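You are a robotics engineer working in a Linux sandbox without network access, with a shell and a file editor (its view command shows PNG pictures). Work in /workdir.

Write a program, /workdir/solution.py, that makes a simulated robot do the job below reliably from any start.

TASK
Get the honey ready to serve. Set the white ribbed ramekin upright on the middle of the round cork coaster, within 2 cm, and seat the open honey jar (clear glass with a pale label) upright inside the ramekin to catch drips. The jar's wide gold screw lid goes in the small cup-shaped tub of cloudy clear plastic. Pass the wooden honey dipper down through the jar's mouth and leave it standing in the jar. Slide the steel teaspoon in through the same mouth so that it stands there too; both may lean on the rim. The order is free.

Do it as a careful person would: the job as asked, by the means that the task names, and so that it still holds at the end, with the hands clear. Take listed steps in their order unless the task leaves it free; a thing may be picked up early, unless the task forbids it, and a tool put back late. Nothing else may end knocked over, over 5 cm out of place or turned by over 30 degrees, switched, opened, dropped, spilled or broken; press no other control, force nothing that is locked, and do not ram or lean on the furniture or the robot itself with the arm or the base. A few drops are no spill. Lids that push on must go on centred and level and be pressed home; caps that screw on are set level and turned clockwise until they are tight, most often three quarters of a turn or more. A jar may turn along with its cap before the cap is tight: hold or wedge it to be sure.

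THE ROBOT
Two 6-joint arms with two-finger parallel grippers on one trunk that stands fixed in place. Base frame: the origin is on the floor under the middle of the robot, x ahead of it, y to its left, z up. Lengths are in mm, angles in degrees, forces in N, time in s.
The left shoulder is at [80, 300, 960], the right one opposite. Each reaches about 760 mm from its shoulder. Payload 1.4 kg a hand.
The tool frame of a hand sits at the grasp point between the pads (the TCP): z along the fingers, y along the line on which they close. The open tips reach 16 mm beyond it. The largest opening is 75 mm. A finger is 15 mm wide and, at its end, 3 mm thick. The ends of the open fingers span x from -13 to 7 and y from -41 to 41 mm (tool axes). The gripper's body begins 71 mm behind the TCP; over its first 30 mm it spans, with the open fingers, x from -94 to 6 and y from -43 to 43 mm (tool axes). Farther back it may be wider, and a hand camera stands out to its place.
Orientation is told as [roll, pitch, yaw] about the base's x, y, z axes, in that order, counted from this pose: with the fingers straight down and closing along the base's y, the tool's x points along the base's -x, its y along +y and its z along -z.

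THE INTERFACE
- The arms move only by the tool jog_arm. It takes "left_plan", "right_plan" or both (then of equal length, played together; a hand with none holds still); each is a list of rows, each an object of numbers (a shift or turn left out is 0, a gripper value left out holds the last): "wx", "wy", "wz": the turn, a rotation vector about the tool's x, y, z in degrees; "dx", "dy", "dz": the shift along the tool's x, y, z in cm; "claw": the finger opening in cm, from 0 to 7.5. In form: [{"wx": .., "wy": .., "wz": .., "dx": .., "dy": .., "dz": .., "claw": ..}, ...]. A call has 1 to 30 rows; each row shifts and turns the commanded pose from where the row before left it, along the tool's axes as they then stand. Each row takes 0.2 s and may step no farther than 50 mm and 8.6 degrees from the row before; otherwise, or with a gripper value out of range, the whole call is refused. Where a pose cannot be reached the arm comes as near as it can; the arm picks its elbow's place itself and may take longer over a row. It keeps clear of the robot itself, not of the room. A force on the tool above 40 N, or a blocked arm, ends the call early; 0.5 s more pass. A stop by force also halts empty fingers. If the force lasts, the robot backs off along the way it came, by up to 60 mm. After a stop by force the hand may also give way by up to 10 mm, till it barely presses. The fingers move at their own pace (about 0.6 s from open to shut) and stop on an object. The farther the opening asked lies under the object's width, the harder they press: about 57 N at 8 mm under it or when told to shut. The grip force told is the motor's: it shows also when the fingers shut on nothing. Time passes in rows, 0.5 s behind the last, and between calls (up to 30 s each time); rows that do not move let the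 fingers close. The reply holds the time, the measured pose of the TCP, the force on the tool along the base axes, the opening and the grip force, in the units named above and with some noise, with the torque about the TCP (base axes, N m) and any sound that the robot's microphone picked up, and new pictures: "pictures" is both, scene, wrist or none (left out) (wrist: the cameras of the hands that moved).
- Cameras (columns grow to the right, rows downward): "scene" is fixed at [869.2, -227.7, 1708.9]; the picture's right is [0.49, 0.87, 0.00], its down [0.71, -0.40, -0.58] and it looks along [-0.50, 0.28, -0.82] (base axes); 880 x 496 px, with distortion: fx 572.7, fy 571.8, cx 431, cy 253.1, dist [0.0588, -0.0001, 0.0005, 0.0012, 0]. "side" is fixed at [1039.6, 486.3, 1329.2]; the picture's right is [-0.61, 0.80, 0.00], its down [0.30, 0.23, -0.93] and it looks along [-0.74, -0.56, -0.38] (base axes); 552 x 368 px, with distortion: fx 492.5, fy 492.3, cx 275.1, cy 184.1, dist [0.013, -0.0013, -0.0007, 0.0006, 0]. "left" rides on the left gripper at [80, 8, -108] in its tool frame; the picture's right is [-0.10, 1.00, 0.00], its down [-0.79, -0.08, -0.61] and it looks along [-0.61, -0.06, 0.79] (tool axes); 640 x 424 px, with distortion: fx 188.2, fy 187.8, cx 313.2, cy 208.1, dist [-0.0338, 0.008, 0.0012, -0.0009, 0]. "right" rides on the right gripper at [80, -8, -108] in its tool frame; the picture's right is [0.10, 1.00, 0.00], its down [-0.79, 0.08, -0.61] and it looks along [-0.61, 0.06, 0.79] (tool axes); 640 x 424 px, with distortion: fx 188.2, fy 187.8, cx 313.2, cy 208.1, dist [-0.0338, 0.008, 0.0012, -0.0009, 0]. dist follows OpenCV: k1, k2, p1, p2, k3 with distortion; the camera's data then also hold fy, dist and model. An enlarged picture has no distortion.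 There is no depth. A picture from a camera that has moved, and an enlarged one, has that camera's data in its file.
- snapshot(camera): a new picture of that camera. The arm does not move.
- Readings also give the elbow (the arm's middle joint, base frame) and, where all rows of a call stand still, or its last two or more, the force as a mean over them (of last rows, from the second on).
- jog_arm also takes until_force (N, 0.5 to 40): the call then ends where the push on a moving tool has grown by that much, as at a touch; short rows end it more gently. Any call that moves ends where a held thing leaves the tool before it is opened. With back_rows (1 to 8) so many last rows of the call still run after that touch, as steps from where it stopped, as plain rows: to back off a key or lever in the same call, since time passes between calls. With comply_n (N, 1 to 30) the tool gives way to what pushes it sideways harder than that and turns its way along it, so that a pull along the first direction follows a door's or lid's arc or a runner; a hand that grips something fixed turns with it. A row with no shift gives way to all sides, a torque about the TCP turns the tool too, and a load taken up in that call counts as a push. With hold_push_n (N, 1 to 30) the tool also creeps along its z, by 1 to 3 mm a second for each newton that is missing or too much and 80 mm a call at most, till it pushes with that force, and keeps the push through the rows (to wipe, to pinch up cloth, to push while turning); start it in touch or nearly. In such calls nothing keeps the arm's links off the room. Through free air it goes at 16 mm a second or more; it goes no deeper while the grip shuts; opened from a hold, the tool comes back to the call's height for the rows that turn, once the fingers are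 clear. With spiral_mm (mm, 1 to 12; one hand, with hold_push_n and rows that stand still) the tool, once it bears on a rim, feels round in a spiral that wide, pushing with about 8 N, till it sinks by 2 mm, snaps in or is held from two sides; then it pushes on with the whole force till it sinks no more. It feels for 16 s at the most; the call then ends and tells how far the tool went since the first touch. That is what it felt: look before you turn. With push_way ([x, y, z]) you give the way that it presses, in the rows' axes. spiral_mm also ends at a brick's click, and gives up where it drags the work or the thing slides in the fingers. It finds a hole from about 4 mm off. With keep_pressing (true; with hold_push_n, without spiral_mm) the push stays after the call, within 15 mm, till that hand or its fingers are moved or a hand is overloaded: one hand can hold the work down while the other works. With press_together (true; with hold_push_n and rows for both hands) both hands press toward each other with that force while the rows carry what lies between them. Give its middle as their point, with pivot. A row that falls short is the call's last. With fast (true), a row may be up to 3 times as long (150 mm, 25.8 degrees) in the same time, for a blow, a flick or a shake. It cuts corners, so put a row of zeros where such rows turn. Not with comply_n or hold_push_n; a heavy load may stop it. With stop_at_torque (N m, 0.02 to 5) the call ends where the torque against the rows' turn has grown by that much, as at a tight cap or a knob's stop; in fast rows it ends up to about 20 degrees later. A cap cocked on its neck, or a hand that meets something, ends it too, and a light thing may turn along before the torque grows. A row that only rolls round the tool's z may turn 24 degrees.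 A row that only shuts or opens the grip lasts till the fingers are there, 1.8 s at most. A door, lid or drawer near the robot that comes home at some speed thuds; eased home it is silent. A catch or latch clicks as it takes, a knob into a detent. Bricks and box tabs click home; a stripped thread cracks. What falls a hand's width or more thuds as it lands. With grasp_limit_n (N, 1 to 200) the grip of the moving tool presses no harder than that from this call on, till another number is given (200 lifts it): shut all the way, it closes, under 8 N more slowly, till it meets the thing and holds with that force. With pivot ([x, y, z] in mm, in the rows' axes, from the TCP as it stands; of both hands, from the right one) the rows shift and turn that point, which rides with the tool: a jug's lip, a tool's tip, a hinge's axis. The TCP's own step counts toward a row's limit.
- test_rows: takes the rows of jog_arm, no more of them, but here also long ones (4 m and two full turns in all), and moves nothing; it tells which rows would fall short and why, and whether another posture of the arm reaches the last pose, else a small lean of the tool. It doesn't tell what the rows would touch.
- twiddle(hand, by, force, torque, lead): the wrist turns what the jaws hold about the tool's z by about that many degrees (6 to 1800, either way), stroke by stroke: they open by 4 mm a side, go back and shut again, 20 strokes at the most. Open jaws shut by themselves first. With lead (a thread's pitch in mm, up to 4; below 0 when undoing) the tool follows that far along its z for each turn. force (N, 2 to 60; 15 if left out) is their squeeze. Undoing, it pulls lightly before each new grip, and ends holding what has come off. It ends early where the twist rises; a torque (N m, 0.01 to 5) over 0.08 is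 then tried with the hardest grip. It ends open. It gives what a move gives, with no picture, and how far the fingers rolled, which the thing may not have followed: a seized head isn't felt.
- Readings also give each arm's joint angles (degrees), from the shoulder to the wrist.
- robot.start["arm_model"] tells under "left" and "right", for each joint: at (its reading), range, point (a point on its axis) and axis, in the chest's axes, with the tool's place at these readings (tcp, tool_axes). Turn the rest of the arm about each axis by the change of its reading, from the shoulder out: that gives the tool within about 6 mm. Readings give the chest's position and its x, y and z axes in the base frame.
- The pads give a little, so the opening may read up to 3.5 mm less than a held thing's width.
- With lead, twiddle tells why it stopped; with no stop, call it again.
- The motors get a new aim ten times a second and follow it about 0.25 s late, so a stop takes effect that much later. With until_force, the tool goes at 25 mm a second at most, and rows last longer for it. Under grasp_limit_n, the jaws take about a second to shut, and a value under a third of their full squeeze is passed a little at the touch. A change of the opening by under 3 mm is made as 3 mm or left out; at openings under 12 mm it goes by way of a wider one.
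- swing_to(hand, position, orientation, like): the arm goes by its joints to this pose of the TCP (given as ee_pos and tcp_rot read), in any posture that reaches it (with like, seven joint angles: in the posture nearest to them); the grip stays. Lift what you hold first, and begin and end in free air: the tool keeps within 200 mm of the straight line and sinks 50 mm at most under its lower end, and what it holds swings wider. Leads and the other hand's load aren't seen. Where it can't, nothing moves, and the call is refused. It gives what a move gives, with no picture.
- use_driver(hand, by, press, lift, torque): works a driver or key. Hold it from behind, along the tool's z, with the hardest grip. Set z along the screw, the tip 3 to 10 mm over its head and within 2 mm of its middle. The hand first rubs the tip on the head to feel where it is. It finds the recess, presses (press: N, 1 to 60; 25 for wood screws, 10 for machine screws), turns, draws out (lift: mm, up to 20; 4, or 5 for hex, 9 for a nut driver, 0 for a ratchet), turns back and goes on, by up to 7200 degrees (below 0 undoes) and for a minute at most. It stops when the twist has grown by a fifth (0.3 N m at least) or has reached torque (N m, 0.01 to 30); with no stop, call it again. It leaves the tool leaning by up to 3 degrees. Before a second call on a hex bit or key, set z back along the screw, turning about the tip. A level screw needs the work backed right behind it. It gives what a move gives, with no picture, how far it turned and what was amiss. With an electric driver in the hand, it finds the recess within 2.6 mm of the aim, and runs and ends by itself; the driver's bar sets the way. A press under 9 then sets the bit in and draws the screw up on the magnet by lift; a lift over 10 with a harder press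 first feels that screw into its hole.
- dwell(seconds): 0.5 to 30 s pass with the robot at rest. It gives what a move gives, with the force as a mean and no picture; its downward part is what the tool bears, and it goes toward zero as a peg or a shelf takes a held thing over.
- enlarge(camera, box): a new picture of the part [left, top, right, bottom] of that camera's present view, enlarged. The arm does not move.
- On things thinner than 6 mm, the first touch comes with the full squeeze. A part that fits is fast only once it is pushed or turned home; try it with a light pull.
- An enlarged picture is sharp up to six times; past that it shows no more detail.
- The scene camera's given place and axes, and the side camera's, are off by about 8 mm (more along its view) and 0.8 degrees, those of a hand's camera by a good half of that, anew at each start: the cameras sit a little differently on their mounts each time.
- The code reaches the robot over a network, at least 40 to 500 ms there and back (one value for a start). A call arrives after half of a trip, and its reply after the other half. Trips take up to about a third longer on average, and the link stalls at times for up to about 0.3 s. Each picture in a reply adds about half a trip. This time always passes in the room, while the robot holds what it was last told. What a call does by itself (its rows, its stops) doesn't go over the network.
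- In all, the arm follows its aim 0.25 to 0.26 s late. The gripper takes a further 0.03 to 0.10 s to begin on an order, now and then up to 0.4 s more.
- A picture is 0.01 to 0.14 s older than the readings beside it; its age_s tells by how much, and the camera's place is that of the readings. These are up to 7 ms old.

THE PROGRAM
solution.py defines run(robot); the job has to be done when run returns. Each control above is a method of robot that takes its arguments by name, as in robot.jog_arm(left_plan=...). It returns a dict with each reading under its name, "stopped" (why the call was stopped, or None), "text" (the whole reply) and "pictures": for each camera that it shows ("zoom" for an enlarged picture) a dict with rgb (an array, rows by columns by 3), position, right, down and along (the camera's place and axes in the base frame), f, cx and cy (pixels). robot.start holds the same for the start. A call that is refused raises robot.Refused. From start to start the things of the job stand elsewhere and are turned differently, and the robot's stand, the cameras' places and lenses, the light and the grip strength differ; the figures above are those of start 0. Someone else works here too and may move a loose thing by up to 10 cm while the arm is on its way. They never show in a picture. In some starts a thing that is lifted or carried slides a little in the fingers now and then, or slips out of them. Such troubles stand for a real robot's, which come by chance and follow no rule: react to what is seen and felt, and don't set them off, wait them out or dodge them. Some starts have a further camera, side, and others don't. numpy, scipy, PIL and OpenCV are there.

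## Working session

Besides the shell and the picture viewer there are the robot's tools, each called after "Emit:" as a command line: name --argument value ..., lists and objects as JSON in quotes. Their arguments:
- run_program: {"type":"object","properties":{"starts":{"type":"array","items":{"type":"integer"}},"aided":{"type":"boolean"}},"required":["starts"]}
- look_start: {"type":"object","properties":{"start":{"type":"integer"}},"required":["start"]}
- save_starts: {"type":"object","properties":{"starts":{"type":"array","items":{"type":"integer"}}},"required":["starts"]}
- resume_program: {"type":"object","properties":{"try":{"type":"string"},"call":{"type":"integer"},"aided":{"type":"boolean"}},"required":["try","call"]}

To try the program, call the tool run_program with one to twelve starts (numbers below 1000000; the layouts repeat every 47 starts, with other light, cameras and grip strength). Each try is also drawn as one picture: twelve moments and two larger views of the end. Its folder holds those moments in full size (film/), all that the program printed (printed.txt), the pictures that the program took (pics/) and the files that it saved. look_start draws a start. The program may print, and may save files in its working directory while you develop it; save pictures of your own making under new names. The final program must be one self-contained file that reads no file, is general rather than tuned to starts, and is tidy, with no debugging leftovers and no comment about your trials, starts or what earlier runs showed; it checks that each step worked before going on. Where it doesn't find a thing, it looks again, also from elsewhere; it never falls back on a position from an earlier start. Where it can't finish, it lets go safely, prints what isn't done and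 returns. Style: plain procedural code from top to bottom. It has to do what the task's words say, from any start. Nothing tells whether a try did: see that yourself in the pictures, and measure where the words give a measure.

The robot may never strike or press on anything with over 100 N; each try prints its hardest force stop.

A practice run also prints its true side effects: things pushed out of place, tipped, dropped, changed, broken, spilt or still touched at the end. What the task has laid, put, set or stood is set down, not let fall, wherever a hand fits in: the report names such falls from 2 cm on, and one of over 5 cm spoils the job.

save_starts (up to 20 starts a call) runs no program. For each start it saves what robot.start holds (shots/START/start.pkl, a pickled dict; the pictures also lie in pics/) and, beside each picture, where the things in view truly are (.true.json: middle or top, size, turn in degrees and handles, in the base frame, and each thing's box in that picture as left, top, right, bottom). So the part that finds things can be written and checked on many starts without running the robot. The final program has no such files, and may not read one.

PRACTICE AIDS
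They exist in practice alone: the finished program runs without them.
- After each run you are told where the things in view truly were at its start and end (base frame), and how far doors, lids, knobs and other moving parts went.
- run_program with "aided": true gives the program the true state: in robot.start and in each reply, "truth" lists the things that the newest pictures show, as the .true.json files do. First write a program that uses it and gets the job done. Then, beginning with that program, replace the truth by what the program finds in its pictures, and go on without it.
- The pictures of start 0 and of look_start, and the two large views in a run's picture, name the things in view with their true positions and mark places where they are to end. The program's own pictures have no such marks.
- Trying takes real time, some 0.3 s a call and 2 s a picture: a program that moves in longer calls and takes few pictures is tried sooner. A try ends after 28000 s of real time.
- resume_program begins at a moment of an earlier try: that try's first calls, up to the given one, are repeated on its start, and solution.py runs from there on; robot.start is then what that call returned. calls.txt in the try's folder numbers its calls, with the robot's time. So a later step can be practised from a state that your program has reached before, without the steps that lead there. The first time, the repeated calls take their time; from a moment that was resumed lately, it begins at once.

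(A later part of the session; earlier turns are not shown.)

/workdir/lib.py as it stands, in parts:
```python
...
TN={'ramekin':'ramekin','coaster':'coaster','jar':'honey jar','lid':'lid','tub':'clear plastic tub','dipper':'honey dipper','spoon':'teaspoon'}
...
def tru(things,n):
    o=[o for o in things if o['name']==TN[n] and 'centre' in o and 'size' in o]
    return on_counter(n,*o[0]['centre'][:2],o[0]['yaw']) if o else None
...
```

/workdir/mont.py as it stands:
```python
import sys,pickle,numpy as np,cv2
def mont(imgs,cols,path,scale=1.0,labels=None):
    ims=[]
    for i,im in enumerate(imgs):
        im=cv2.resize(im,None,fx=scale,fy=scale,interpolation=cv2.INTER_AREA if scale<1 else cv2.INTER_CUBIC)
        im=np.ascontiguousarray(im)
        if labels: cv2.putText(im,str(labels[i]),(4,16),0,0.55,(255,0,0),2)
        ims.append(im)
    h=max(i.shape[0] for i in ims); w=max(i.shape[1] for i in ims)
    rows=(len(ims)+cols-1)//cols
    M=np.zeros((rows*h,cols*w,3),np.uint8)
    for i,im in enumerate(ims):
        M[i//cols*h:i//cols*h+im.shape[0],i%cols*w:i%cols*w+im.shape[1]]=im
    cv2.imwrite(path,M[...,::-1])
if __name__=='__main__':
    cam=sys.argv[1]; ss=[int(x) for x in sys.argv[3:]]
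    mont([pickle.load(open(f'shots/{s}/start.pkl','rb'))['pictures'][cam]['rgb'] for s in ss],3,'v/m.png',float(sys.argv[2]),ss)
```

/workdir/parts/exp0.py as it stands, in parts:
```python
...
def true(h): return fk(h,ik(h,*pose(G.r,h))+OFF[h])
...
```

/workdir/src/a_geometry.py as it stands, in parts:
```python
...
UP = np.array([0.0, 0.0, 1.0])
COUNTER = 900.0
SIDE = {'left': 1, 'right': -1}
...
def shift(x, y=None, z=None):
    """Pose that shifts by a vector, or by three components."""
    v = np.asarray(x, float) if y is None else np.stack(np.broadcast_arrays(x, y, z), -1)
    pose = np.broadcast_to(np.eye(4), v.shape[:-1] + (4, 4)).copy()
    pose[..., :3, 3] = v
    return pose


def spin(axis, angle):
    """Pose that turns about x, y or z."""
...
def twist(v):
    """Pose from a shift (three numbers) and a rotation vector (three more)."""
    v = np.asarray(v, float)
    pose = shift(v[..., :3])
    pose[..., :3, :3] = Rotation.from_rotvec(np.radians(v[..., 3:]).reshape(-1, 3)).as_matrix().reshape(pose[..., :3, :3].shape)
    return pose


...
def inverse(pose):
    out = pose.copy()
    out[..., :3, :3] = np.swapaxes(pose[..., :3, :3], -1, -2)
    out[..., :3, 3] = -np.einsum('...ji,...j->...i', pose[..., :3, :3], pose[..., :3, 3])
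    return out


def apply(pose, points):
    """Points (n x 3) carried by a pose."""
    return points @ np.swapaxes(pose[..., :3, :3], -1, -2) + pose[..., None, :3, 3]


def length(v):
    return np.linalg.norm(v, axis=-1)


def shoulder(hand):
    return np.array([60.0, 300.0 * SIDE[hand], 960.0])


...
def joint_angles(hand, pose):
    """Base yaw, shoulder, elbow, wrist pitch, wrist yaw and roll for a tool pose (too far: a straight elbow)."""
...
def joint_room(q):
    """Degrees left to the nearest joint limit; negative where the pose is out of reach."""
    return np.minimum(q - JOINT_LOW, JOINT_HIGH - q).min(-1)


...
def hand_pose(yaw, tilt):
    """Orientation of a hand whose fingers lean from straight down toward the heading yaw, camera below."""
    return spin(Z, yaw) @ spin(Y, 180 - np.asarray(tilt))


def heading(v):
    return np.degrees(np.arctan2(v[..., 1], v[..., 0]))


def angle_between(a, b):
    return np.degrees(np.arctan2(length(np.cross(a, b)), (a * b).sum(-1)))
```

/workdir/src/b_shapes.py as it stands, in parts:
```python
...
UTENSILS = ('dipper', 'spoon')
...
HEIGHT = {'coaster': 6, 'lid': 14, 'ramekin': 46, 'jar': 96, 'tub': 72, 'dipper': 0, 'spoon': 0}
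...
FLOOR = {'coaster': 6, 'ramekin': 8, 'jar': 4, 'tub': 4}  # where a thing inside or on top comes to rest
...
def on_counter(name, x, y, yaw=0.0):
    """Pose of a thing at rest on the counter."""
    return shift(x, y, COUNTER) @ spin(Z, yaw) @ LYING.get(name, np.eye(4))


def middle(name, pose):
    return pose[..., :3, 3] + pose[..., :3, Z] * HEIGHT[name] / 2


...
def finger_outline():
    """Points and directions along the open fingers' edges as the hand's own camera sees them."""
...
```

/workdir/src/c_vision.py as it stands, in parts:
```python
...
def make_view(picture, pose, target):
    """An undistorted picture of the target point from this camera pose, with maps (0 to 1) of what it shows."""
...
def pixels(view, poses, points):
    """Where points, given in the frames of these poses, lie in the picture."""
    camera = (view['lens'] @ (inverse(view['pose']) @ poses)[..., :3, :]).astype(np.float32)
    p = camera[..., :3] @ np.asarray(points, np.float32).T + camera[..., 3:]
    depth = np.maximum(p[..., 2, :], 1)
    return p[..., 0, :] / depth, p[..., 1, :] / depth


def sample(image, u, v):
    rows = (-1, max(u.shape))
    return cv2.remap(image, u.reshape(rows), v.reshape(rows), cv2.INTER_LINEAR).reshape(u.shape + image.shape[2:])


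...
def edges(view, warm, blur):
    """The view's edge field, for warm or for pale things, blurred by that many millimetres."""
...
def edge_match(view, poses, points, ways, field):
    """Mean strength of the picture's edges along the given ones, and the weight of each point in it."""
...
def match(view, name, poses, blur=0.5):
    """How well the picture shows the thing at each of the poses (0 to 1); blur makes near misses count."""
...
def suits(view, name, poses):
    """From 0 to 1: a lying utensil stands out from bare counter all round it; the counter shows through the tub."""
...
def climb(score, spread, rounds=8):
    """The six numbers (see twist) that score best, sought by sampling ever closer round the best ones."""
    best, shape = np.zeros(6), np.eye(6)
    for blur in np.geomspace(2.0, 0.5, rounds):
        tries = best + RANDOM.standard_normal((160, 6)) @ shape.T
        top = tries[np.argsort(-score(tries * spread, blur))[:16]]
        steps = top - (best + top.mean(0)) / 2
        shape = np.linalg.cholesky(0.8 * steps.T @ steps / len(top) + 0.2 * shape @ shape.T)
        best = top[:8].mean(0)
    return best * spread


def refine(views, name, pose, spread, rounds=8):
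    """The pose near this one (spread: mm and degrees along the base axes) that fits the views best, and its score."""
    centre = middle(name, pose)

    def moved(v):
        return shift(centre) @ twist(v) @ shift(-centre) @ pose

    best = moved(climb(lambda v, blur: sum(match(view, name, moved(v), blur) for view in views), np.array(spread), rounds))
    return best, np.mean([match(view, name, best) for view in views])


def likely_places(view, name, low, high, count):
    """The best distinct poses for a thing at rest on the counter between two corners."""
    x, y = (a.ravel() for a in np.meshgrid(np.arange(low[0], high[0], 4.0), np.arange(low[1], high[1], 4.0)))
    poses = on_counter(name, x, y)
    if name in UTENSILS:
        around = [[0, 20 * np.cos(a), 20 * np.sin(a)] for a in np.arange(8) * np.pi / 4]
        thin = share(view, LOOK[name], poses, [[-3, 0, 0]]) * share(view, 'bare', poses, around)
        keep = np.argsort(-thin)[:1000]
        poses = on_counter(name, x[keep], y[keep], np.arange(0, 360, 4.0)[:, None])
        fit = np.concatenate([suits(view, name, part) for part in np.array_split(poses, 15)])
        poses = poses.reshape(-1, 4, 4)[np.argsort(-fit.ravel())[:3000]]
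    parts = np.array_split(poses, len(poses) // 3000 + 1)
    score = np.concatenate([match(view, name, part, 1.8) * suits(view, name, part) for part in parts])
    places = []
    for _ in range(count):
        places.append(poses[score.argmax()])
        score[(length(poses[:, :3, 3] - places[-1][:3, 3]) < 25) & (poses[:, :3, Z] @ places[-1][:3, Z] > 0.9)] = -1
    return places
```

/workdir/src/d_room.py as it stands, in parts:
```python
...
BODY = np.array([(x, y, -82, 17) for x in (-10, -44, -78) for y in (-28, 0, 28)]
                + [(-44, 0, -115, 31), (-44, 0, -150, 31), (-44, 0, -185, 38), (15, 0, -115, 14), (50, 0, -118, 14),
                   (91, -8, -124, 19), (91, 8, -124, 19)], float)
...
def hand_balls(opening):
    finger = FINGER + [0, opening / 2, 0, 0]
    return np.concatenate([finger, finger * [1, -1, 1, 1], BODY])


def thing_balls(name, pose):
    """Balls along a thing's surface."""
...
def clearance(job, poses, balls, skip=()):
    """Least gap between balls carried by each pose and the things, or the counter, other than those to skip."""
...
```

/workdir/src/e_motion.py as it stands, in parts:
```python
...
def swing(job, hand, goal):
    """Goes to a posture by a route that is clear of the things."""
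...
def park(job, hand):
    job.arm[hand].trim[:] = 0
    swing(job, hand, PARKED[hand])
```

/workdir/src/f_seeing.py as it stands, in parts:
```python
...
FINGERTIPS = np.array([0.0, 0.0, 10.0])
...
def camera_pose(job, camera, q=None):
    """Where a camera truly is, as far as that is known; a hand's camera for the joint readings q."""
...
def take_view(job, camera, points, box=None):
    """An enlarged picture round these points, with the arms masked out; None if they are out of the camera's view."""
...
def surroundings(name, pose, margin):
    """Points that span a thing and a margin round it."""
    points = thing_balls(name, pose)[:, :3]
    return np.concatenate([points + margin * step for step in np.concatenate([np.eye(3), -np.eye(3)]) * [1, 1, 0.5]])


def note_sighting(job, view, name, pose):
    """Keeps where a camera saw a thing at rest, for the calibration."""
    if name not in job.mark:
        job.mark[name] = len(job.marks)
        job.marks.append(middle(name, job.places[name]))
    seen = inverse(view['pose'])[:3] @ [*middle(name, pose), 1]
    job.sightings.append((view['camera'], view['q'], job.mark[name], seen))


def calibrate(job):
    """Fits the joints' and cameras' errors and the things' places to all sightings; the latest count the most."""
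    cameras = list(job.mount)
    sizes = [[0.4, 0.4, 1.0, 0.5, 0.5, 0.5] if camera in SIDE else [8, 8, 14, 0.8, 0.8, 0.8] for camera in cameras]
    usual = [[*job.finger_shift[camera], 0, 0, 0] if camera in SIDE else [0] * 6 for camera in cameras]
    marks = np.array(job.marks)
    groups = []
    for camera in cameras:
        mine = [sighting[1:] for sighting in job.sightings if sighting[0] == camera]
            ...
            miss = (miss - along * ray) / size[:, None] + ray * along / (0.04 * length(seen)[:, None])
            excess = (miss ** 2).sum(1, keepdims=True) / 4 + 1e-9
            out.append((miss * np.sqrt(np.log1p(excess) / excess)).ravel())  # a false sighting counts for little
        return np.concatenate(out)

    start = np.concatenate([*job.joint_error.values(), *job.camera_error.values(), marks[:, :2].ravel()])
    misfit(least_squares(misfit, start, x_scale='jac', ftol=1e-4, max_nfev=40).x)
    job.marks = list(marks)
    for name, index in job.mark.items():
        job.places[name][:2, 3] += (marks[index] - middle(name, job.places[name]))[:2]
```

View /workdir/v/m.png

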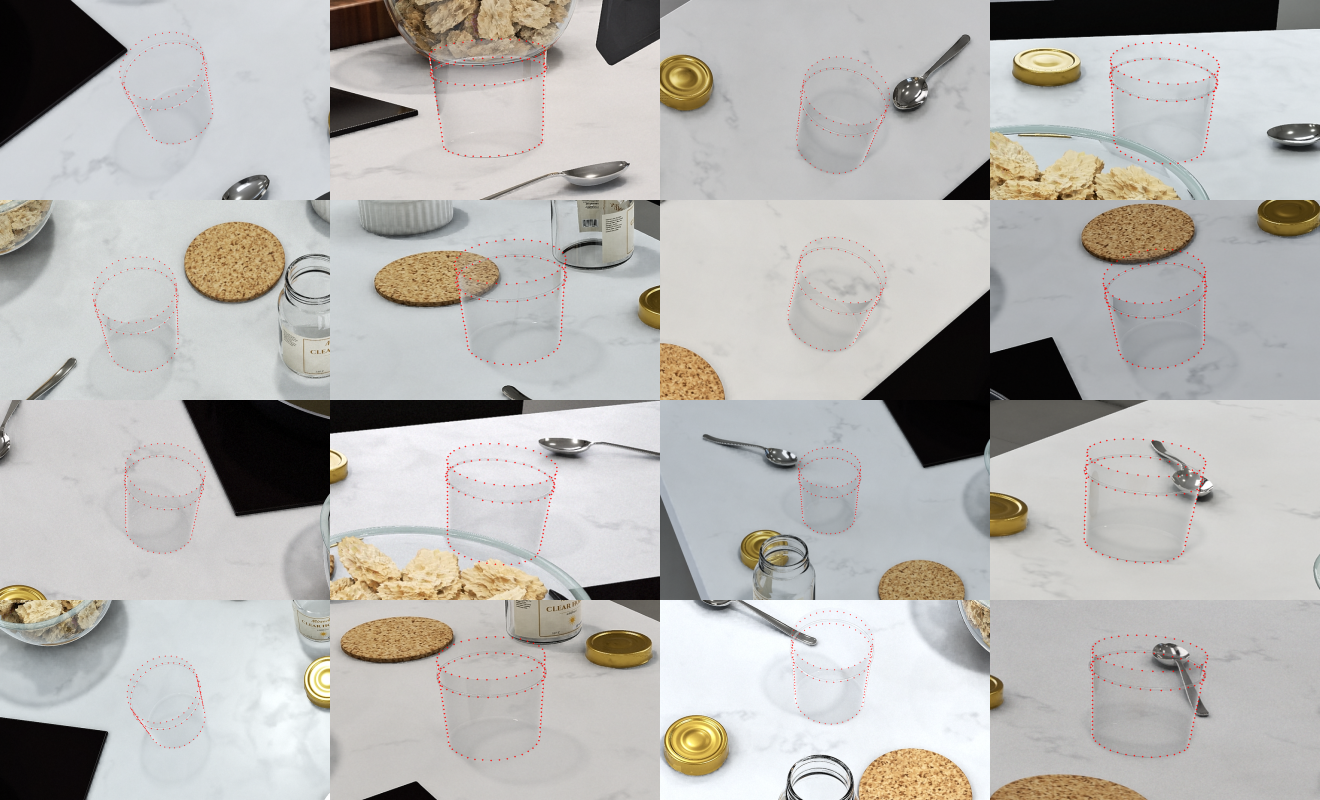

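```bash
cd /workdir && python - <<'EOF'
s=open('src/c_vision.py').read()
s=s.replace('''    """The six numbers (see twist) that score best, sought by sampling ever closer round the best ones."""
    best, shape = np.zeros(6), np.eye(6)''','''    """The numbers, of about the sizes in spread, that score best; sought by sampling ever closer round the best."""
    best, shape = np.zeros(len(spread)), np.eye(len(spread))''').replace("standard_normal((160, 6))","standard_normal((160, len(spread)))")
a=s.index("def refine("); b=s.index("def likely_places(")
s=s[:a]+'''def refine(views, name, pose, spread, rounds=8, loyalty=0.0):
    """The pose near this one (spread: mm and degrees along the base axes) that fits the views best, and its score."""
    centre, spread = middle(name, pose), np.array(spread) + 1e-6

    def moved(v):
        return shift(centre) @ twist(v) @ shift(-centre) @ pose

    def score(v, blur):
        return sum(match(view, name, moved(v), blur) for view in views) - loyalty * length(v / spread) ** 2

    best = moved(climb(score, spread, rounds))
    return best, max(match(view, name, best) for view in views)


'''+s[b:]
s=s.replace('''def likely_places(view, name, low, high, count):
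    """The best distinct poses for a thing at rest on the counter between two corners."""''','''def likely_places(view, name, low, high, count, rise=0.0):
    """The best distinct (pose, score) for a thing at rest between two corners, that high above the counter."""''')
s=s.replace("    poses = on_counter(name, x, y)\n","    poses = shift(UP * rise) @ on_counter(name, x, y)\n")
s=s.replace("keep = np.argsort(-thin)[:1000]","keep = np.argsort(-thin)[:np.clip(len(x) // 10, 100, 1000)]")
s=s.replace("""        places.append(poses[score.argmax()])
        score[(length(poses[:, :3, 3] - places[-1][:3, 3]) < 25) & (poses[:, :3, Z] @ places[-1][:3, Z] > 0.9)] = -1
    return places
""","""        pose = poses[score.argmax()]
        score[(length(poses[:, :3, 3] - pose[:3, 3]) < 25) & (poses[:, :3, Z] @ pose[:3, Z] > 0.9)] = -1
        pose, fit = refine([view], name, pose, [2, 2, 0, 0, 0, 2 * (name in UTENSILS)], 6)
        places.append((pose, fit * suits(view, name, pose)))
    return sorted(places, key=lambda place: -place[1])
""")
open('src/c_vision.py','w').write(s)

s=open('src/f_seeing.py').read()
a=s.index("def note_sighting("); b=s.index("def calibrate(")
s=s[:a]+'''def note_sighting(job, view, name, pose):
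    """Keeps where a camera saw a thing at rest, for the calibration."""
    if name not in job.mark:
        job.mark[name] = len(job.marks)
        job.marks.append(middle(name, pose))
    pose = refine([view], name, pose, [2, 2, 2, 0, 0, 0])[0]
    seen = inverse(view['pose'])[:3] @ [*middle(name, pose), 1]
    job.sightings.append((view['camera'], view['q'], job.mark[name], seen))


'''+s[b:]
s=s.replace("""    for name, index in job.mark.items():
        job.places[name][:2, 3] += (marks[index] - middle(name, job.places[name]))[:2]
""","""    for name, index in job.mark.items():
        job.places[name] = shift((marks[index] - middle(name, job.places[name])) * [1, 1, 0]) @ job.places[name]


def measure_fingers(job, hand, views):
    \"\"\"Finds how the hand's camera sits from where its open fingers show in several pictures.\"\"\"
    lens = views[0]['lens']
    brightest = {'rgb': np.max([view['rgb'] for view in views], axis=0), 'f': lens[0, 0], 'cx': lens[0, 2], 'cy': lens[1, 2]}
    view, (points, ways) = make_view(brightest, job.mount[hand], FINGERTIPS), finger_outline()

    def score(offsets, blur):
        return edge_match(view, shift(offsets), points, ways, edges(view, False, 0.7 * blur))[0]

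    grid = np.stack(np.meshgrid(*[np.arange(-16, 17, 2.0)] * 3), -1).reshape(-1, 3)
    rough = grid[score(grid, 2).argmax()]
    offset = rough + climb(lambda v, blur: score(rough + v, blur), np.full(3, 2.0), 10)
    if score(offset, 0.5) > 0.7:
        job.finger_shift[hand] = -offset
""")
open('src/f_seeing.py','w').write(s)
EOF
cat > src/g_finding.py <<'EOF'


# ---------------------------------------------------------------- finding the things

# Scores from which a close picture counts as showing a thing; the easiest things come first.
SHOWS = {'coaster': 0.66, 'dipper': 0.55, 'lid': 0.6, 'ramekin': 0.6, 'jar': 0.48, 'spoon': 0.6, 'tub': 0.47}
WORK_LOW, WORK_HIGH = np.array([310.0, -480.0]), np.array([830.0, 520.0])
WORK_AREA = np.array([(x, y, COUNTER + z) for x in (330, 800) for y in (-430, 480) for z in (0, 90)])
HAND_BOX = [150, 20, 480, 238]  # the part of a hand's picture that shows the counter and the fingertips


def fixed_cameras(job):
    return [camera for camera in job.mount if camera not in SIDE]


def rise_of(name, pose):
    return pose[2, 3] - on_counter(name, 0, 0)[2, 3]


def spot(view, name, pose, reach):
    """The best (pose, score) for a thing at rest within reach of this pose."""
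    if view is None:
        return pose, 0.0
    return likely_places(view, name, pose[:2, 3] - reach, pose[:2, 3] + reach, 2, rise_of(name, pose))[0]


def put_on_map(job, name, pose):
    """Notes a thing's new place, which earlier sightings say nothing about."""
    job.places[name] = pose
    job.mark.pop(name, None)


def is_free(job, name, pose):
    return clearance(job, np.eye(4), thing_balls(name, pose), (name, 'counter')) > -12


def search(job, name, views):
    """Looks for a thing all over the counter in these views, and then closely at the likeliest places."""
    places = [(score, view, pose) for view in views for pose, score in likely_places(view, name, WORK_LOW, WORK_HIGH, 7)]
    places = sorted((place for place in places if is_free(job, name, place[2])), key=lambda place: -place[0])
    for _, view, pose in places[:5]:
        view = take_view(job, view['camera'], surroundings(name, pose, 35))
        pose, score = spot(view, name, pose, 25)
        if score > SHOWS[name] and is_free(job, name, pose):
            put_on_map(job, name, pose)
            note_sighting(job, view, name, pose)
            return True
    return False


def sight_all(job, view, reach):
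    """Notes where a view shows each thing that is on the map."""
    for name in job.mark:
        pose, score = spot(view, name, job.places[name], reach)
        if score > SHOWS[name]:
            note_sighting(job, view, name, pose)
    if job.sightings:
        calibrate(job)


def look_round(job, hand, target):
    """Has a hand look at a point from three sides: to calibrate the arm, and for things not yet found."""
    views = []
    for yaw, tilt, roll, back in ((0, 45, 0, 240), (-15, 45, -55, 215), (15, 55, 55, 230)):
        for farther in range(0, 200, 30):
            pose = shift(target) @ hand_pose(heading(target - shoulder(hand)) + yaw, tilt + farther / 10) @ spin(Z, roll)
            pose = pose @ shift(-35, 0, -back - farther)
            if joint_room(joint_angles(hand, pose)) > 8 and clearance(job, pose, hand_balls(75)) > 40:
                swing(job, hand, joint_angles(hand, pose))
                views.append(take_view(job, hand, [target], HAND_BOX))
                sight_all(job, views[-1], 30 if sum(s[0] == hand for s in job.sightings) > 3 else 75)
                views[-1]['pose'] = camera_pose(job, hand, views[-1]['q'])
                for name in SHOWS:
                    if name not in job.places:
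                        search(job, name, views[-1:])
                break
    if views:
        measure_fingers(job, hand, views)
    park(job, hand)


def look_at(job, camera, name, reach, share_of_score=1.0):
    """Looks closely at a thing at rest and corrects its place. Returns how far that moved it, or None if unseen."""
    before = job.places[name]
    view = take_view(job, camera, surroundings(name, before, reach + 10))
    pose, score = spot(view, name, before, reach)
    if score < SHOWS[name] * share_of_score:
        return None
    moved = length(pose[:3, 3] - before[:3, 3])
    if moved > 6:
        put_on_map(job, name, pose)
    job.places[name] = pose
    note_sighting(job, view, name, pose)
    calibrate(job)
    view['pose'] = camera_pose(job, camera, view['q'])
    job.places[name] = refine([view], name, pose, [2, 2, 0, 0, 0, 1.5 * (name in UTENSILS)])[0]
    return moved
EOF
cat > src/h_planning.py <<'EOF'


# ---------------------------------------------------------------- planning grasps

# For each thing: where it goes, the opening to take it with, the grip force and the opening read when it is held.
INTO = {'ramekin': 'coaster', 'jar': 'ramekin', 'lid': 'tub', 'dipper': 'jar', 'spoon': 'jar'}
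OPENING = {'ramekin': 34, 'jar': 75, 'lid': 75, 'dipper': 28, 'spoon': 26}
GRIP_FORCE = {'ramekin': 50, 'jar': 40, 'lid': 22, 'dipper': 35, 'spoon': 35}
HELD_WIDTH = {'ramekin': (3, 11), 'jar': (47, 59), 'lid': (54, 63), 'dipper': (3, 12), 'spoon': (1, 11)}
HOVER = {'ramekin': 22, 'jar': 50, 'lid': 14, 'dipper': 106, 'spoon': 106}  # height above its goal to come in at
LIFT, BACK = 25, 55
NO_WAY = 1e4


def tip_drop(tilt):
    """How far the fingertips reach below the grasp point."""
    return 16 * np.cos(np.radians(tilt)) + 6 * np.sin(np.radians(tilt))


def grasps(name):
    """Tool poses, in a thing's own frame, to take it by, and what each costs."""
    if name == 'ramekin':  # by its wall
        found = [(shift(0, y, 39) @ hand_pose(0, tilt), ((tilt - 45) / 10) ** 2) for y in (-41, 41) for tilt in range(33, 61, 3)]
    elif name == 'jar':  # by its neck
        found = [(shift(0, 0, 79 + tip_drop(tilt)) @ hand_pose(0, tilt), ((tilt - 58) / 12) ** 2) for tilt in range(44, 80, 4)]
    elif name == 'lid':  # across its sides
        found = [(shift(-6, 0, 2 + tip_drop(tilt)) @ hand_pose(0, tilt), ((tilt - 38) / 12) ** 2) for tilt in range(20, 50, 4)]
    else:  # by the handle, with the fingertips
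        found = [(shift(x, 0, z) @ spin(Z, roll) @ spin(Y, 90 + lean) @ spin(Z, flip) @ shift(0, 0, -12),
                  (roll / bearable) ** 2 + (lean / 20) ** 2 + (z > -40))
                 for x, z, bearable in ((3.5, -45, 6), (-1.5, -15, 12)) if name == 'spoon'
                 for roll in (-34, -24, -16, -8, 0, 8, 16, 24, 34) if abs(roll) < 3 * bearable
                 for lean in (-40, -30, -20, -10, 0, 10, 20, 30, 40) for flip in (0, 180)]
        found += [(shift(0, 0, z) @ spin(Z, roll) @ spin(Y, 90 + lean) @ spin(Z, flip) @ shift(0, 0, -11),
                   (roll / bearable) ** 2 + (lean / 20) ** 2 + (z > -40))
                  for z, bearable in ((-45, 10), (5, 14)) if name == 'dipper'
                  for roll in (-34, -24, -16, -8, 0, 8, 16, 24, 34) if abs(roll) < 3 * bearable
                  for lean in (-40, -30, -20, -10, 0, 10, 20, 30, 40) for flip in (0, 180)]
    return np.array([pose for pose, _ in found]), np.array([cost for _, cost in found])


def turned(pose):
    """A round thing's pose in all its turns."""
    return pose[..., None, :, :] @ spin(Z, np.arange(0, 360, 6.0))


def reach_cost(job, hand, name, tools, lift, touching=()):
    """How awkward these tool poses are, with the way up from them and the way back."""
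    poses = np.stack([tools, shift(UP * lift) @ tools, tools @ shift(0, 0, -BACK)])
    q = joint_angles(hand, poses)
    room = joint_room(q).min(0)
    cost = np.where(room > 3, (np.maximum(16 - room, 0) / 5) ** 2 + (q[0, ..., 4] / 30) ** 2 + (q[0, ..., 5] / 100) ** 2, NO_WAY)
    able = cost < NO_WAY
    if able.any():
        balls = hand_balls(OPENING[name])
        finger_gap = clearance(job, poses[:, able], balls[:-len(BODY)], (name, 'counter', *touching)).min(0)
        body_gap = clearance(job, poses[:, able], BODY, (name,)).min(0)
        cost[able] += (np.maximum(12 - finger_gap, 0) / 5) ** 2 + (np.maximum(28 - body_gap, 0) / 9) ** 2
        cost[able] += NO_WAY * ((finger_gap < 2) | (body_gap < 6))
    return cost


def goals(job, name, hand):
    """Poses in which a hand could let a thing go at its destination, and what each costs."""
    seat = job.places[INTO[name]][:3, 3]
    if name == 'lid':  # the fingers are too wide for the tub and stay just above its rim
        tilts = np.array([0, 8, 16, 24, 32])
        poses = turned(shift(seat + UP * (HEIGHT['tub'] + 2)))[:, None] @ spin(Y, -tilts)
        return poses.reshape(-1, 4, 4), np.tile((tilts / 12) ** 2, len(poses))
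    seat = shift(seat + UP * FLOOR[INTO[name]])
    if name not in UTENSILS:
        return turned(seat), np.zeros(len(turned(seat)))
    leans = np.array([0, 8, 16] if name == 'dipper' else [0, 6])
    toward = spin(Z, heading(seat[:3, 3] - shoulder(hand)))
    poses = turned(seat @ toward @ shift(0.8 * leans, 0, 0) @ spin(Y, 180 - leans) @ shift(0, 0, -70))
    return poses.reshape(-1, 4, 4), np.repeat(((leans - leans.mean()) / 8) ** 2, poses.shape[1])


def goal_cost(job, hand, name, poses, held):
    """Cost of bringing a thing, held by these grasps, to these poses at its destination."""
    return reach_cost(job, hand, name, poses[:, None] @ held, HOVER[name], () if name in UTENSILS else (INTO[name],))


def ways_to_take(job, name, starts):
    """Cost of taking a thing straight to its destination, for each hand, start and grasp."""
    held, dislike = grasps(name)
    costs = []
    for hand in SIDE:
        poses, extra = goals(job, name, hand)
        onward = (goal_cost(job, hand, name, poses, held) + extra[:, None]).min(0) + dislike
        cost = np.full((len(starts), len(held)), NO_WAY)
        useful = onward < NO_WAY
        cost[:, useful] = reach_cost(job, hand, name, starts[:, None] @ held[useful], LIFT) + onward[useful]
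        costs.append(cost)
    return np.array(costs)


def free_places(job, name):
    """Poses in which a thing could be put down on bare counter, among the things as they first stood."""
    x, y = (a.ravel() for a in np.meshgrid(np.arange(WORK_LOW[0], WORK_HIGH[0], 30), np.arange(WORK_LOW[1], WORK_HIGH[1], 30)))
    poses = on_counter(name, x[:, None], y[:, None], np.arange(0, 360, 20.0) if name in UTENSILS else 0).reshape(-1, 4, 4)
    balls = thing_balls(name, np.eye(4))
    outside = job.known_counter[:, :2] @ np.swapaxes(apply(poses, balls[:, :3])[..., :2], -1, -2) + job.known_counter[:, 2:]
    gap = np.minimum(clearance(job, poses, balls, (name, 'counter')), 45)
    keep = (outside.max((1, 2)) < 0) & (gap > 20)
    poses, gap = poses[keep], gap[keep]
    floor = ([[7, y, z] for y in (-25, 0, 25) for z in range(-80, 81, 20)] if name in UTENSILS else
             [[r * np.cos(a), r * np.sin(a), 0] for r in (20, 40, 60) for a in np.arange(12) * np.pi / 6])
    bare = np.max([sample(view['bare'], *pixels(view, poses, floor)) for view in job.overviews], axis=0).mean(-1)
    here = length(poses[:, :3, 3] - job.places[name][:3, 3])
    return poses[bare > 0.85], (((45 - gap) / 12) ** 2 + 20 * (1 - bare) + here / 200)[bare > 0.85]


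def plan(job, name):
    """The best way to move a thing on: to its destination, or else to where it can be taken better."""
    held, dislike = grasps(name)
    starts = job.places[name][None] if name in UTENSILS else turned(job.places[name])
    cost = ways_to_take(job, name, starts)
    stop = None
    if cost.min() > 9:
        stops, extra = free_places(job, name)
        stops = stops[:, None] if name in UTENSILS else turned(stops)
        onward = ways_to_take(job, name, stops.reshape(-1, 4, 4)).min((0, 2)).reshape(stops.shape[:2]).min(1) + extra
        best = np.argsort(onward)[:80 if name in UTENSILS else 12]
        stops, onward = stops[best].reshape(-1, 4, 4), np.repeat(onward[best], stops.shape[1])
        put = np.array([reach_cost(job, hand, name, stops[:, None] @ held, LIFT) + onward[:, None] for hand in SIDE])
        take = np.array([reach_cost(job, hand, name, starts[:, None] @ held, LIFT) for hand in SIDE])
        via = take + put.min(1, keepdims=True, initial=NO_WAY) + dislike
        if 0.5 * via.min() + 5 < cost.min():
            cost = via
            h, _, g = np.unravel_index(cost.argmin(), cost.shape)
            stop = stops[put[h, :, g].argmin()]
    h, s, g = np.unravel_index(cost.argmin(), cost.shape)
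    return SimpleNamespace(name=name, hand=list(SIDE)[h], grasp=inverse(job.places[name]) @ starts[s] @ held[g],
                           held=held[g], stop=stop, cost=cost.min())
EOF
cat > t6.py <<'EOF'
from lib import *
from scipy.spatial import ConvexHull
def layout(s):
    th=[o for f in glob.glob(f'shots/{s}/pics/*.true.json') for o in json.load(open(f))['things']]
    return {n:tru(th,n) for n in TN if tru(th,n) is not None}
if __name__=='__main__':
  for s in range(int(sys.argv[1]),int(sys.argv[2])):
    job=SimpleNamespace(places=layout(s),held=None); t0=time.time()
    job.known_counter=ConvexHull(np.concatenate([thing_balls(n,p)[:,:2] for n,p in job.places.items()])).equations
    v={'pose':shift(550,0,2000)@spin(Y,180),'lens':np.array([[100,0,100],[0,100,100],[0,0,1.]]),'bare':np.ones((200,200),np.float32)}; job.overviews=[v]
    line=f'{s:2d} '
    for n in ('lid','ramekin','jar','dipper','spoon'):
        if n not in job.places: line+=f'{n[:3]} ?|'; continue
        for k in range(3):
            p=plan(job,n); T=job.places[n]@p.grasp
            line+=f"{n[:3]} {p.hand[0]} {p.cost:.0f} t{angle_between(T[:3,Z],-UP):.0f}"+(f" a{angle_between(p.held[:3,Z],UP):.0f} b{np.degrees(np.arcsin(abs(T[2,Y]))):.0f}" if n in UTENSILS else '')+('>' if p.stop is not None else '|')
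            if p.stop is None: break
            job.places[n]=p.stop
        if n in UTENSILS: del job.places[n]
        else: job.places[n]=shift(job.places[INTO[n]][:3,3]+UP*FLOOR[INTO[n]])
    print(line,f'{time.time()-t0:.0f}s',flush=True)
EOF
(OMP_NUM_THREADS=1 python t6.py 0 24 > v/a.txt &  OMP_NUM_THREADS=1 python t6.py 24 47 > v/b.txt; wait); cat v/a.txt v/b.txt
```

```text
 0 lid l 0 t44|ram r 0 t45|jar r 0 t56|dip r 5 t18 a110 b8>dip r 3 t9 a90 b8|spo l 7 t21 a110 b8>spo r 3 t20 a70 b0| 2s
 1 lid l 9 t40|ram r 9 t57|jar r 2 t68|dip r 4 t21 a80 b16|spo l 13 t40 a50 b0>spo r 6 t21 a70 b8| 1s
 2 lid l 2 t44|ram r 7 t54|jar r 0 t64|dip r 3 t16 a80 b8|spo r 10007 t13 a80 b8>spo r 3 t20 a70 b0| 1s
 3 lid l 4 t40|ram r 2 t54|jar r 0 t64|dip r 9 t23 a110 b16>dip l 4 t25 a70 b8|spo l 6 t13 a80 b8>spo l 3 t20 a70 b0| 2s
 4 lid l 0 t36|ram r 0 t45|jar l 0 t56|dip r 4 t16 a90 b16|spo l 7 t21 a110 b8>spo l 3 t8 a90 b8| 1s
 5 lid l 0 t36|ram r 0 t45|jar r 0 t56|dip r 4 t9 a90 b8|spo l 5 t13 a80 b8>spo l 3 t10 a80 b0| 1s
 6 lid l 0 t36|ram r 0 t45|jar r 0 t56|dip r 5 t18 a110 b8>dip l 2 t13 a80 b0|spo l 2 t10 a80 b0| 1s
 7 lid l 0 t36|ram r 0 t45|jar l 0 t60|dip l 6 t23 a70 b0|spo l 5 t20 a110 b0>spo l 3 t8 a90 b8| 1s
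 8 lid l 0 t44|ram r 0 t45|jar r 0 t56|dip r 5 t25 a70 b8|spo l 3 t10 a80 b0>spo l 2 t10 a80 b0| 1s
 9 lid l 0 t40|ram r 0 t45|jar r 0 t60|dip r 2 t13 a80 b0|spo l 4 t13 a80 b8>spo l 2 t10 a80 b0| 1s
10 lid l 0 t36|ram r 0 t45|jar r 0 t56|dip r 5 t16 a90 b16|spo l 3 t8 a90 b8| 0s
11 lid l 0 t36|ram l 1 t48|jar l 0 t60|dip r 4 t16 a90 b16|spo l 11 t31 a120 b8>spo r 4 t13 a80 b8| 1s
12 lid l 0 t36|ram r 0 t45|jar l 0 t56|dip l 4 t21 a80 b16|spo l 3 t10 a80 b0>spo l 1 t10 a80 b0| 1s
13 lid l 0 t36|ram r 0 t45|jar l 0 t60|dip r 4 t9 a90 b8|spo l 1 t10 a80 b0| 1s
14 lid l 0 t36|ram r 0 t45|jar r 0 t56|dip r 8 t24 a90 b24|spo l 3 t8 a90 b8| 0s
15 lid l 0 t40|ram r 1 t51|jar l 0 t56|dip r 3 t13 a80 b0>dip r 1 t13 a80 b0|spo l 7 t21 a110 b8>spo l 3 t8 a90 b8| 2s
16 lid l 0 t40|ram r 0 t45|jar r 0 t56|dip r 4 t16 a90 b16|spo l 9 t20 a70 b0| 0s
17 lid l 0 t36|ram r 2 t54|jar l 0 t56|dip r 5 t10 a100 b8>dip r 2 t16 a80 b8|spo l 3 t10 a80 b0>spo l 2 t10 a80 b0| 2s
18 lid l 0 t36|ram r 0 t45|jar r 0 t56|dip r 2 t16 a80 b8|spo l 9 t21 a110 b8>spo l 3 t8 a90 b8| 1s
19 lid l 0 t36|ram r 0 t45|jar r 0 t56|dip r 2 t16 a80 b8|spo l 7 t20 a70 b0>spo r 3 t8 a90 b8| 1s
20 lid l 0 t36|ram r 0 t48|jar r 0 t60|dip r 3 t9 a90 b8|spo l 7 t21 a110 b8>spo l 3 t8 a90 b8| 1s
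21 lid l 3 t44|ram r 4 t54|jar r 1 t68|dip r 10 t29 a110 b24>dip l 4 t21 a80 b16|spo l 17 t46 a50 b24>spo r 4 t13 a80 b8| 1s
22 lid l 0 t44|ram r 0 t45|jar r 0 t56|dip r 2 t16 a80 b8|spo l 8 t21 a110 b8>spo r 3 t20 a70 b0| 1s
23 lid l 0 t36|ram r 0 t48|jar r 0 t60|dip r 1 t13 a80 b0|spo l 8 t16 a90 b16| 0s
24 lid l 0 t40|ram r 0 t45|jar r 0 t56|dip r 2 t9 a90 b8|spo l 10 t24 a90 b24>spo l 2 t10 a80 b0| 1s
25 lid l 0 t40|ram r 0 t45|jar r 0 t56|dip r 1 t13 a80 b0|spo l 8 t8 a90 b8| 0s
26 lid l 2 t44|ram r 8 t51>ram l 6 t54|jar l 1 t68|dip r 4 t23 a70 b0|spo l 4 t8 a90 b8| 1s
27 lid l 0 t36|ram r 0 t45|jar r 0 t56|dip r 2 t16 a80 b8|spo l 3 t10 a80 b0>spo l 2 t10 a80 b0| 1s
28 lid l 0 t36|ram r 0 t45|jar l 0 t56|dip r 3 t9 a90 b8>dip r 2 t16 a80 b8|spo l 6 t20 a70 b0>spo r 3 t13 a80 b8| 2s
29 lid l 0 t40|ram r 0 t45|jar r 0 t56|dip r 4 t16 a80 b8>dip r 2 t16 a80 b8|spo l 8 t16 a90 b16| 1s
30 lid l 0 t36|ram r 1 t51|jar l 0 t56|dip r 2 t16 a80 b8|spo l 6 t8 a90 b8| 0s
31 lid l 0 t40|ram r 0 t45|jar r 0 t56|dip r 1 t13 a80 b0|spo l 5 t8 a90 b8| 0s
32 lid l 0 t44|ram r 0 t45|jar r 0 t56|dip r 3 t13 a80 b0>dip r 1 t13 a80 b0|spo l 6 t20 a70 b0>spo l 2 t10 a80 b0| 2s
33 lid l 0 t36|ram r 1 t51|jar r 0 t60|dip r 5 t10 a100 b8>dip r 2 t16 a80 b8|spo l 4 t8 a90 b8| 1s
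34 lid l 0 t44|ram r 0 t45|jar r 0 t56|dip r 2 t16 a80 b8|spo l 3 t10 a80 b0>spo l 2 t10 a80 b0| 1s
35 lid l 0 t40|ram r 0 t45|jar r 0 t56|dip r 2 t13 a80 b0|spo l 3 t8 a90 b8| 0s
36 lid l 0 t36|ram r 0 t48|jar r 0 t60|dip r 5 t18 a110 b8>dip r 2 t16 a80 b8|spo l 3 t8 a90 b8| 2s
37 lid l 0 t44|ram r 0 t45|jar r 0 t56|dip r 3 t9 a90 b8|spo l 5 t10 a80 b0>spo l 2 t10 a80 b0| 1s
38 lid l 0 t36|ram r 0 t42|jar r 0 t56|dip r 2 t16 a80 b8|spo l 6 t13 a100 b8>spo l 3 t8 a90 b8| 1s
39 lid l 0 t36|ram r 0 t48|jar r 0 t60|dip r 4 t10 a100 b8>dip r 2 t16 a80 b8|spo l 5 t13 a80 b8>spo l 2 t10 a80 b0| 2s
40 lid l 0 t36|ram r 1 t51|jar r 0 t60|dip r 4 t18 a110 b8>dip l 2 t13 a80 b0|spo l 3 t10 a80 b0>spo l 2 t10 a80 b0| 2s
41 lid l 0 t44|ram r 0 t45|jar r 0 t56|dip r 3 t13 a80 b0>dip r 2 t13 a80 b0|spo l 8 t16 a90 b16| 1s
42 lid l 0 t36|ram r 0 t45|jar r 0 t56|dip r 3 t23 a70 b0|spo l 8 t20 a70 b0| 1s
43 lid l 0 t44|ram r 0 t45|jar r 0 t56|dip r 4 t17 a110 b0>dip r 2 t9 a90 b8|spo l 3 t8 a90 b8| 1s
44 lid l 0 t40|ram r 0 t45|jar r 0 t56|dip r 3 t13 a80 b0>dip r 1 t13 a80 b0|spo l 3 t10 a80 b0| 1s
45 lid l 0 t36|ram r 1 t48|jar l 0 t60|dip r 5 t10 a100 b8>dip r 2 t16 a80 b8|spo l 2 t10 a80 b0| 1s
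46 lid l 0 t44|ram r 0 t45|jar r 0 t56|dip r 3 t9 a90 b8>dip r 1 t13 a80 b0|spo l 10 t34 a120 b16>spo r 3 t10 a80 b0| 2s
```

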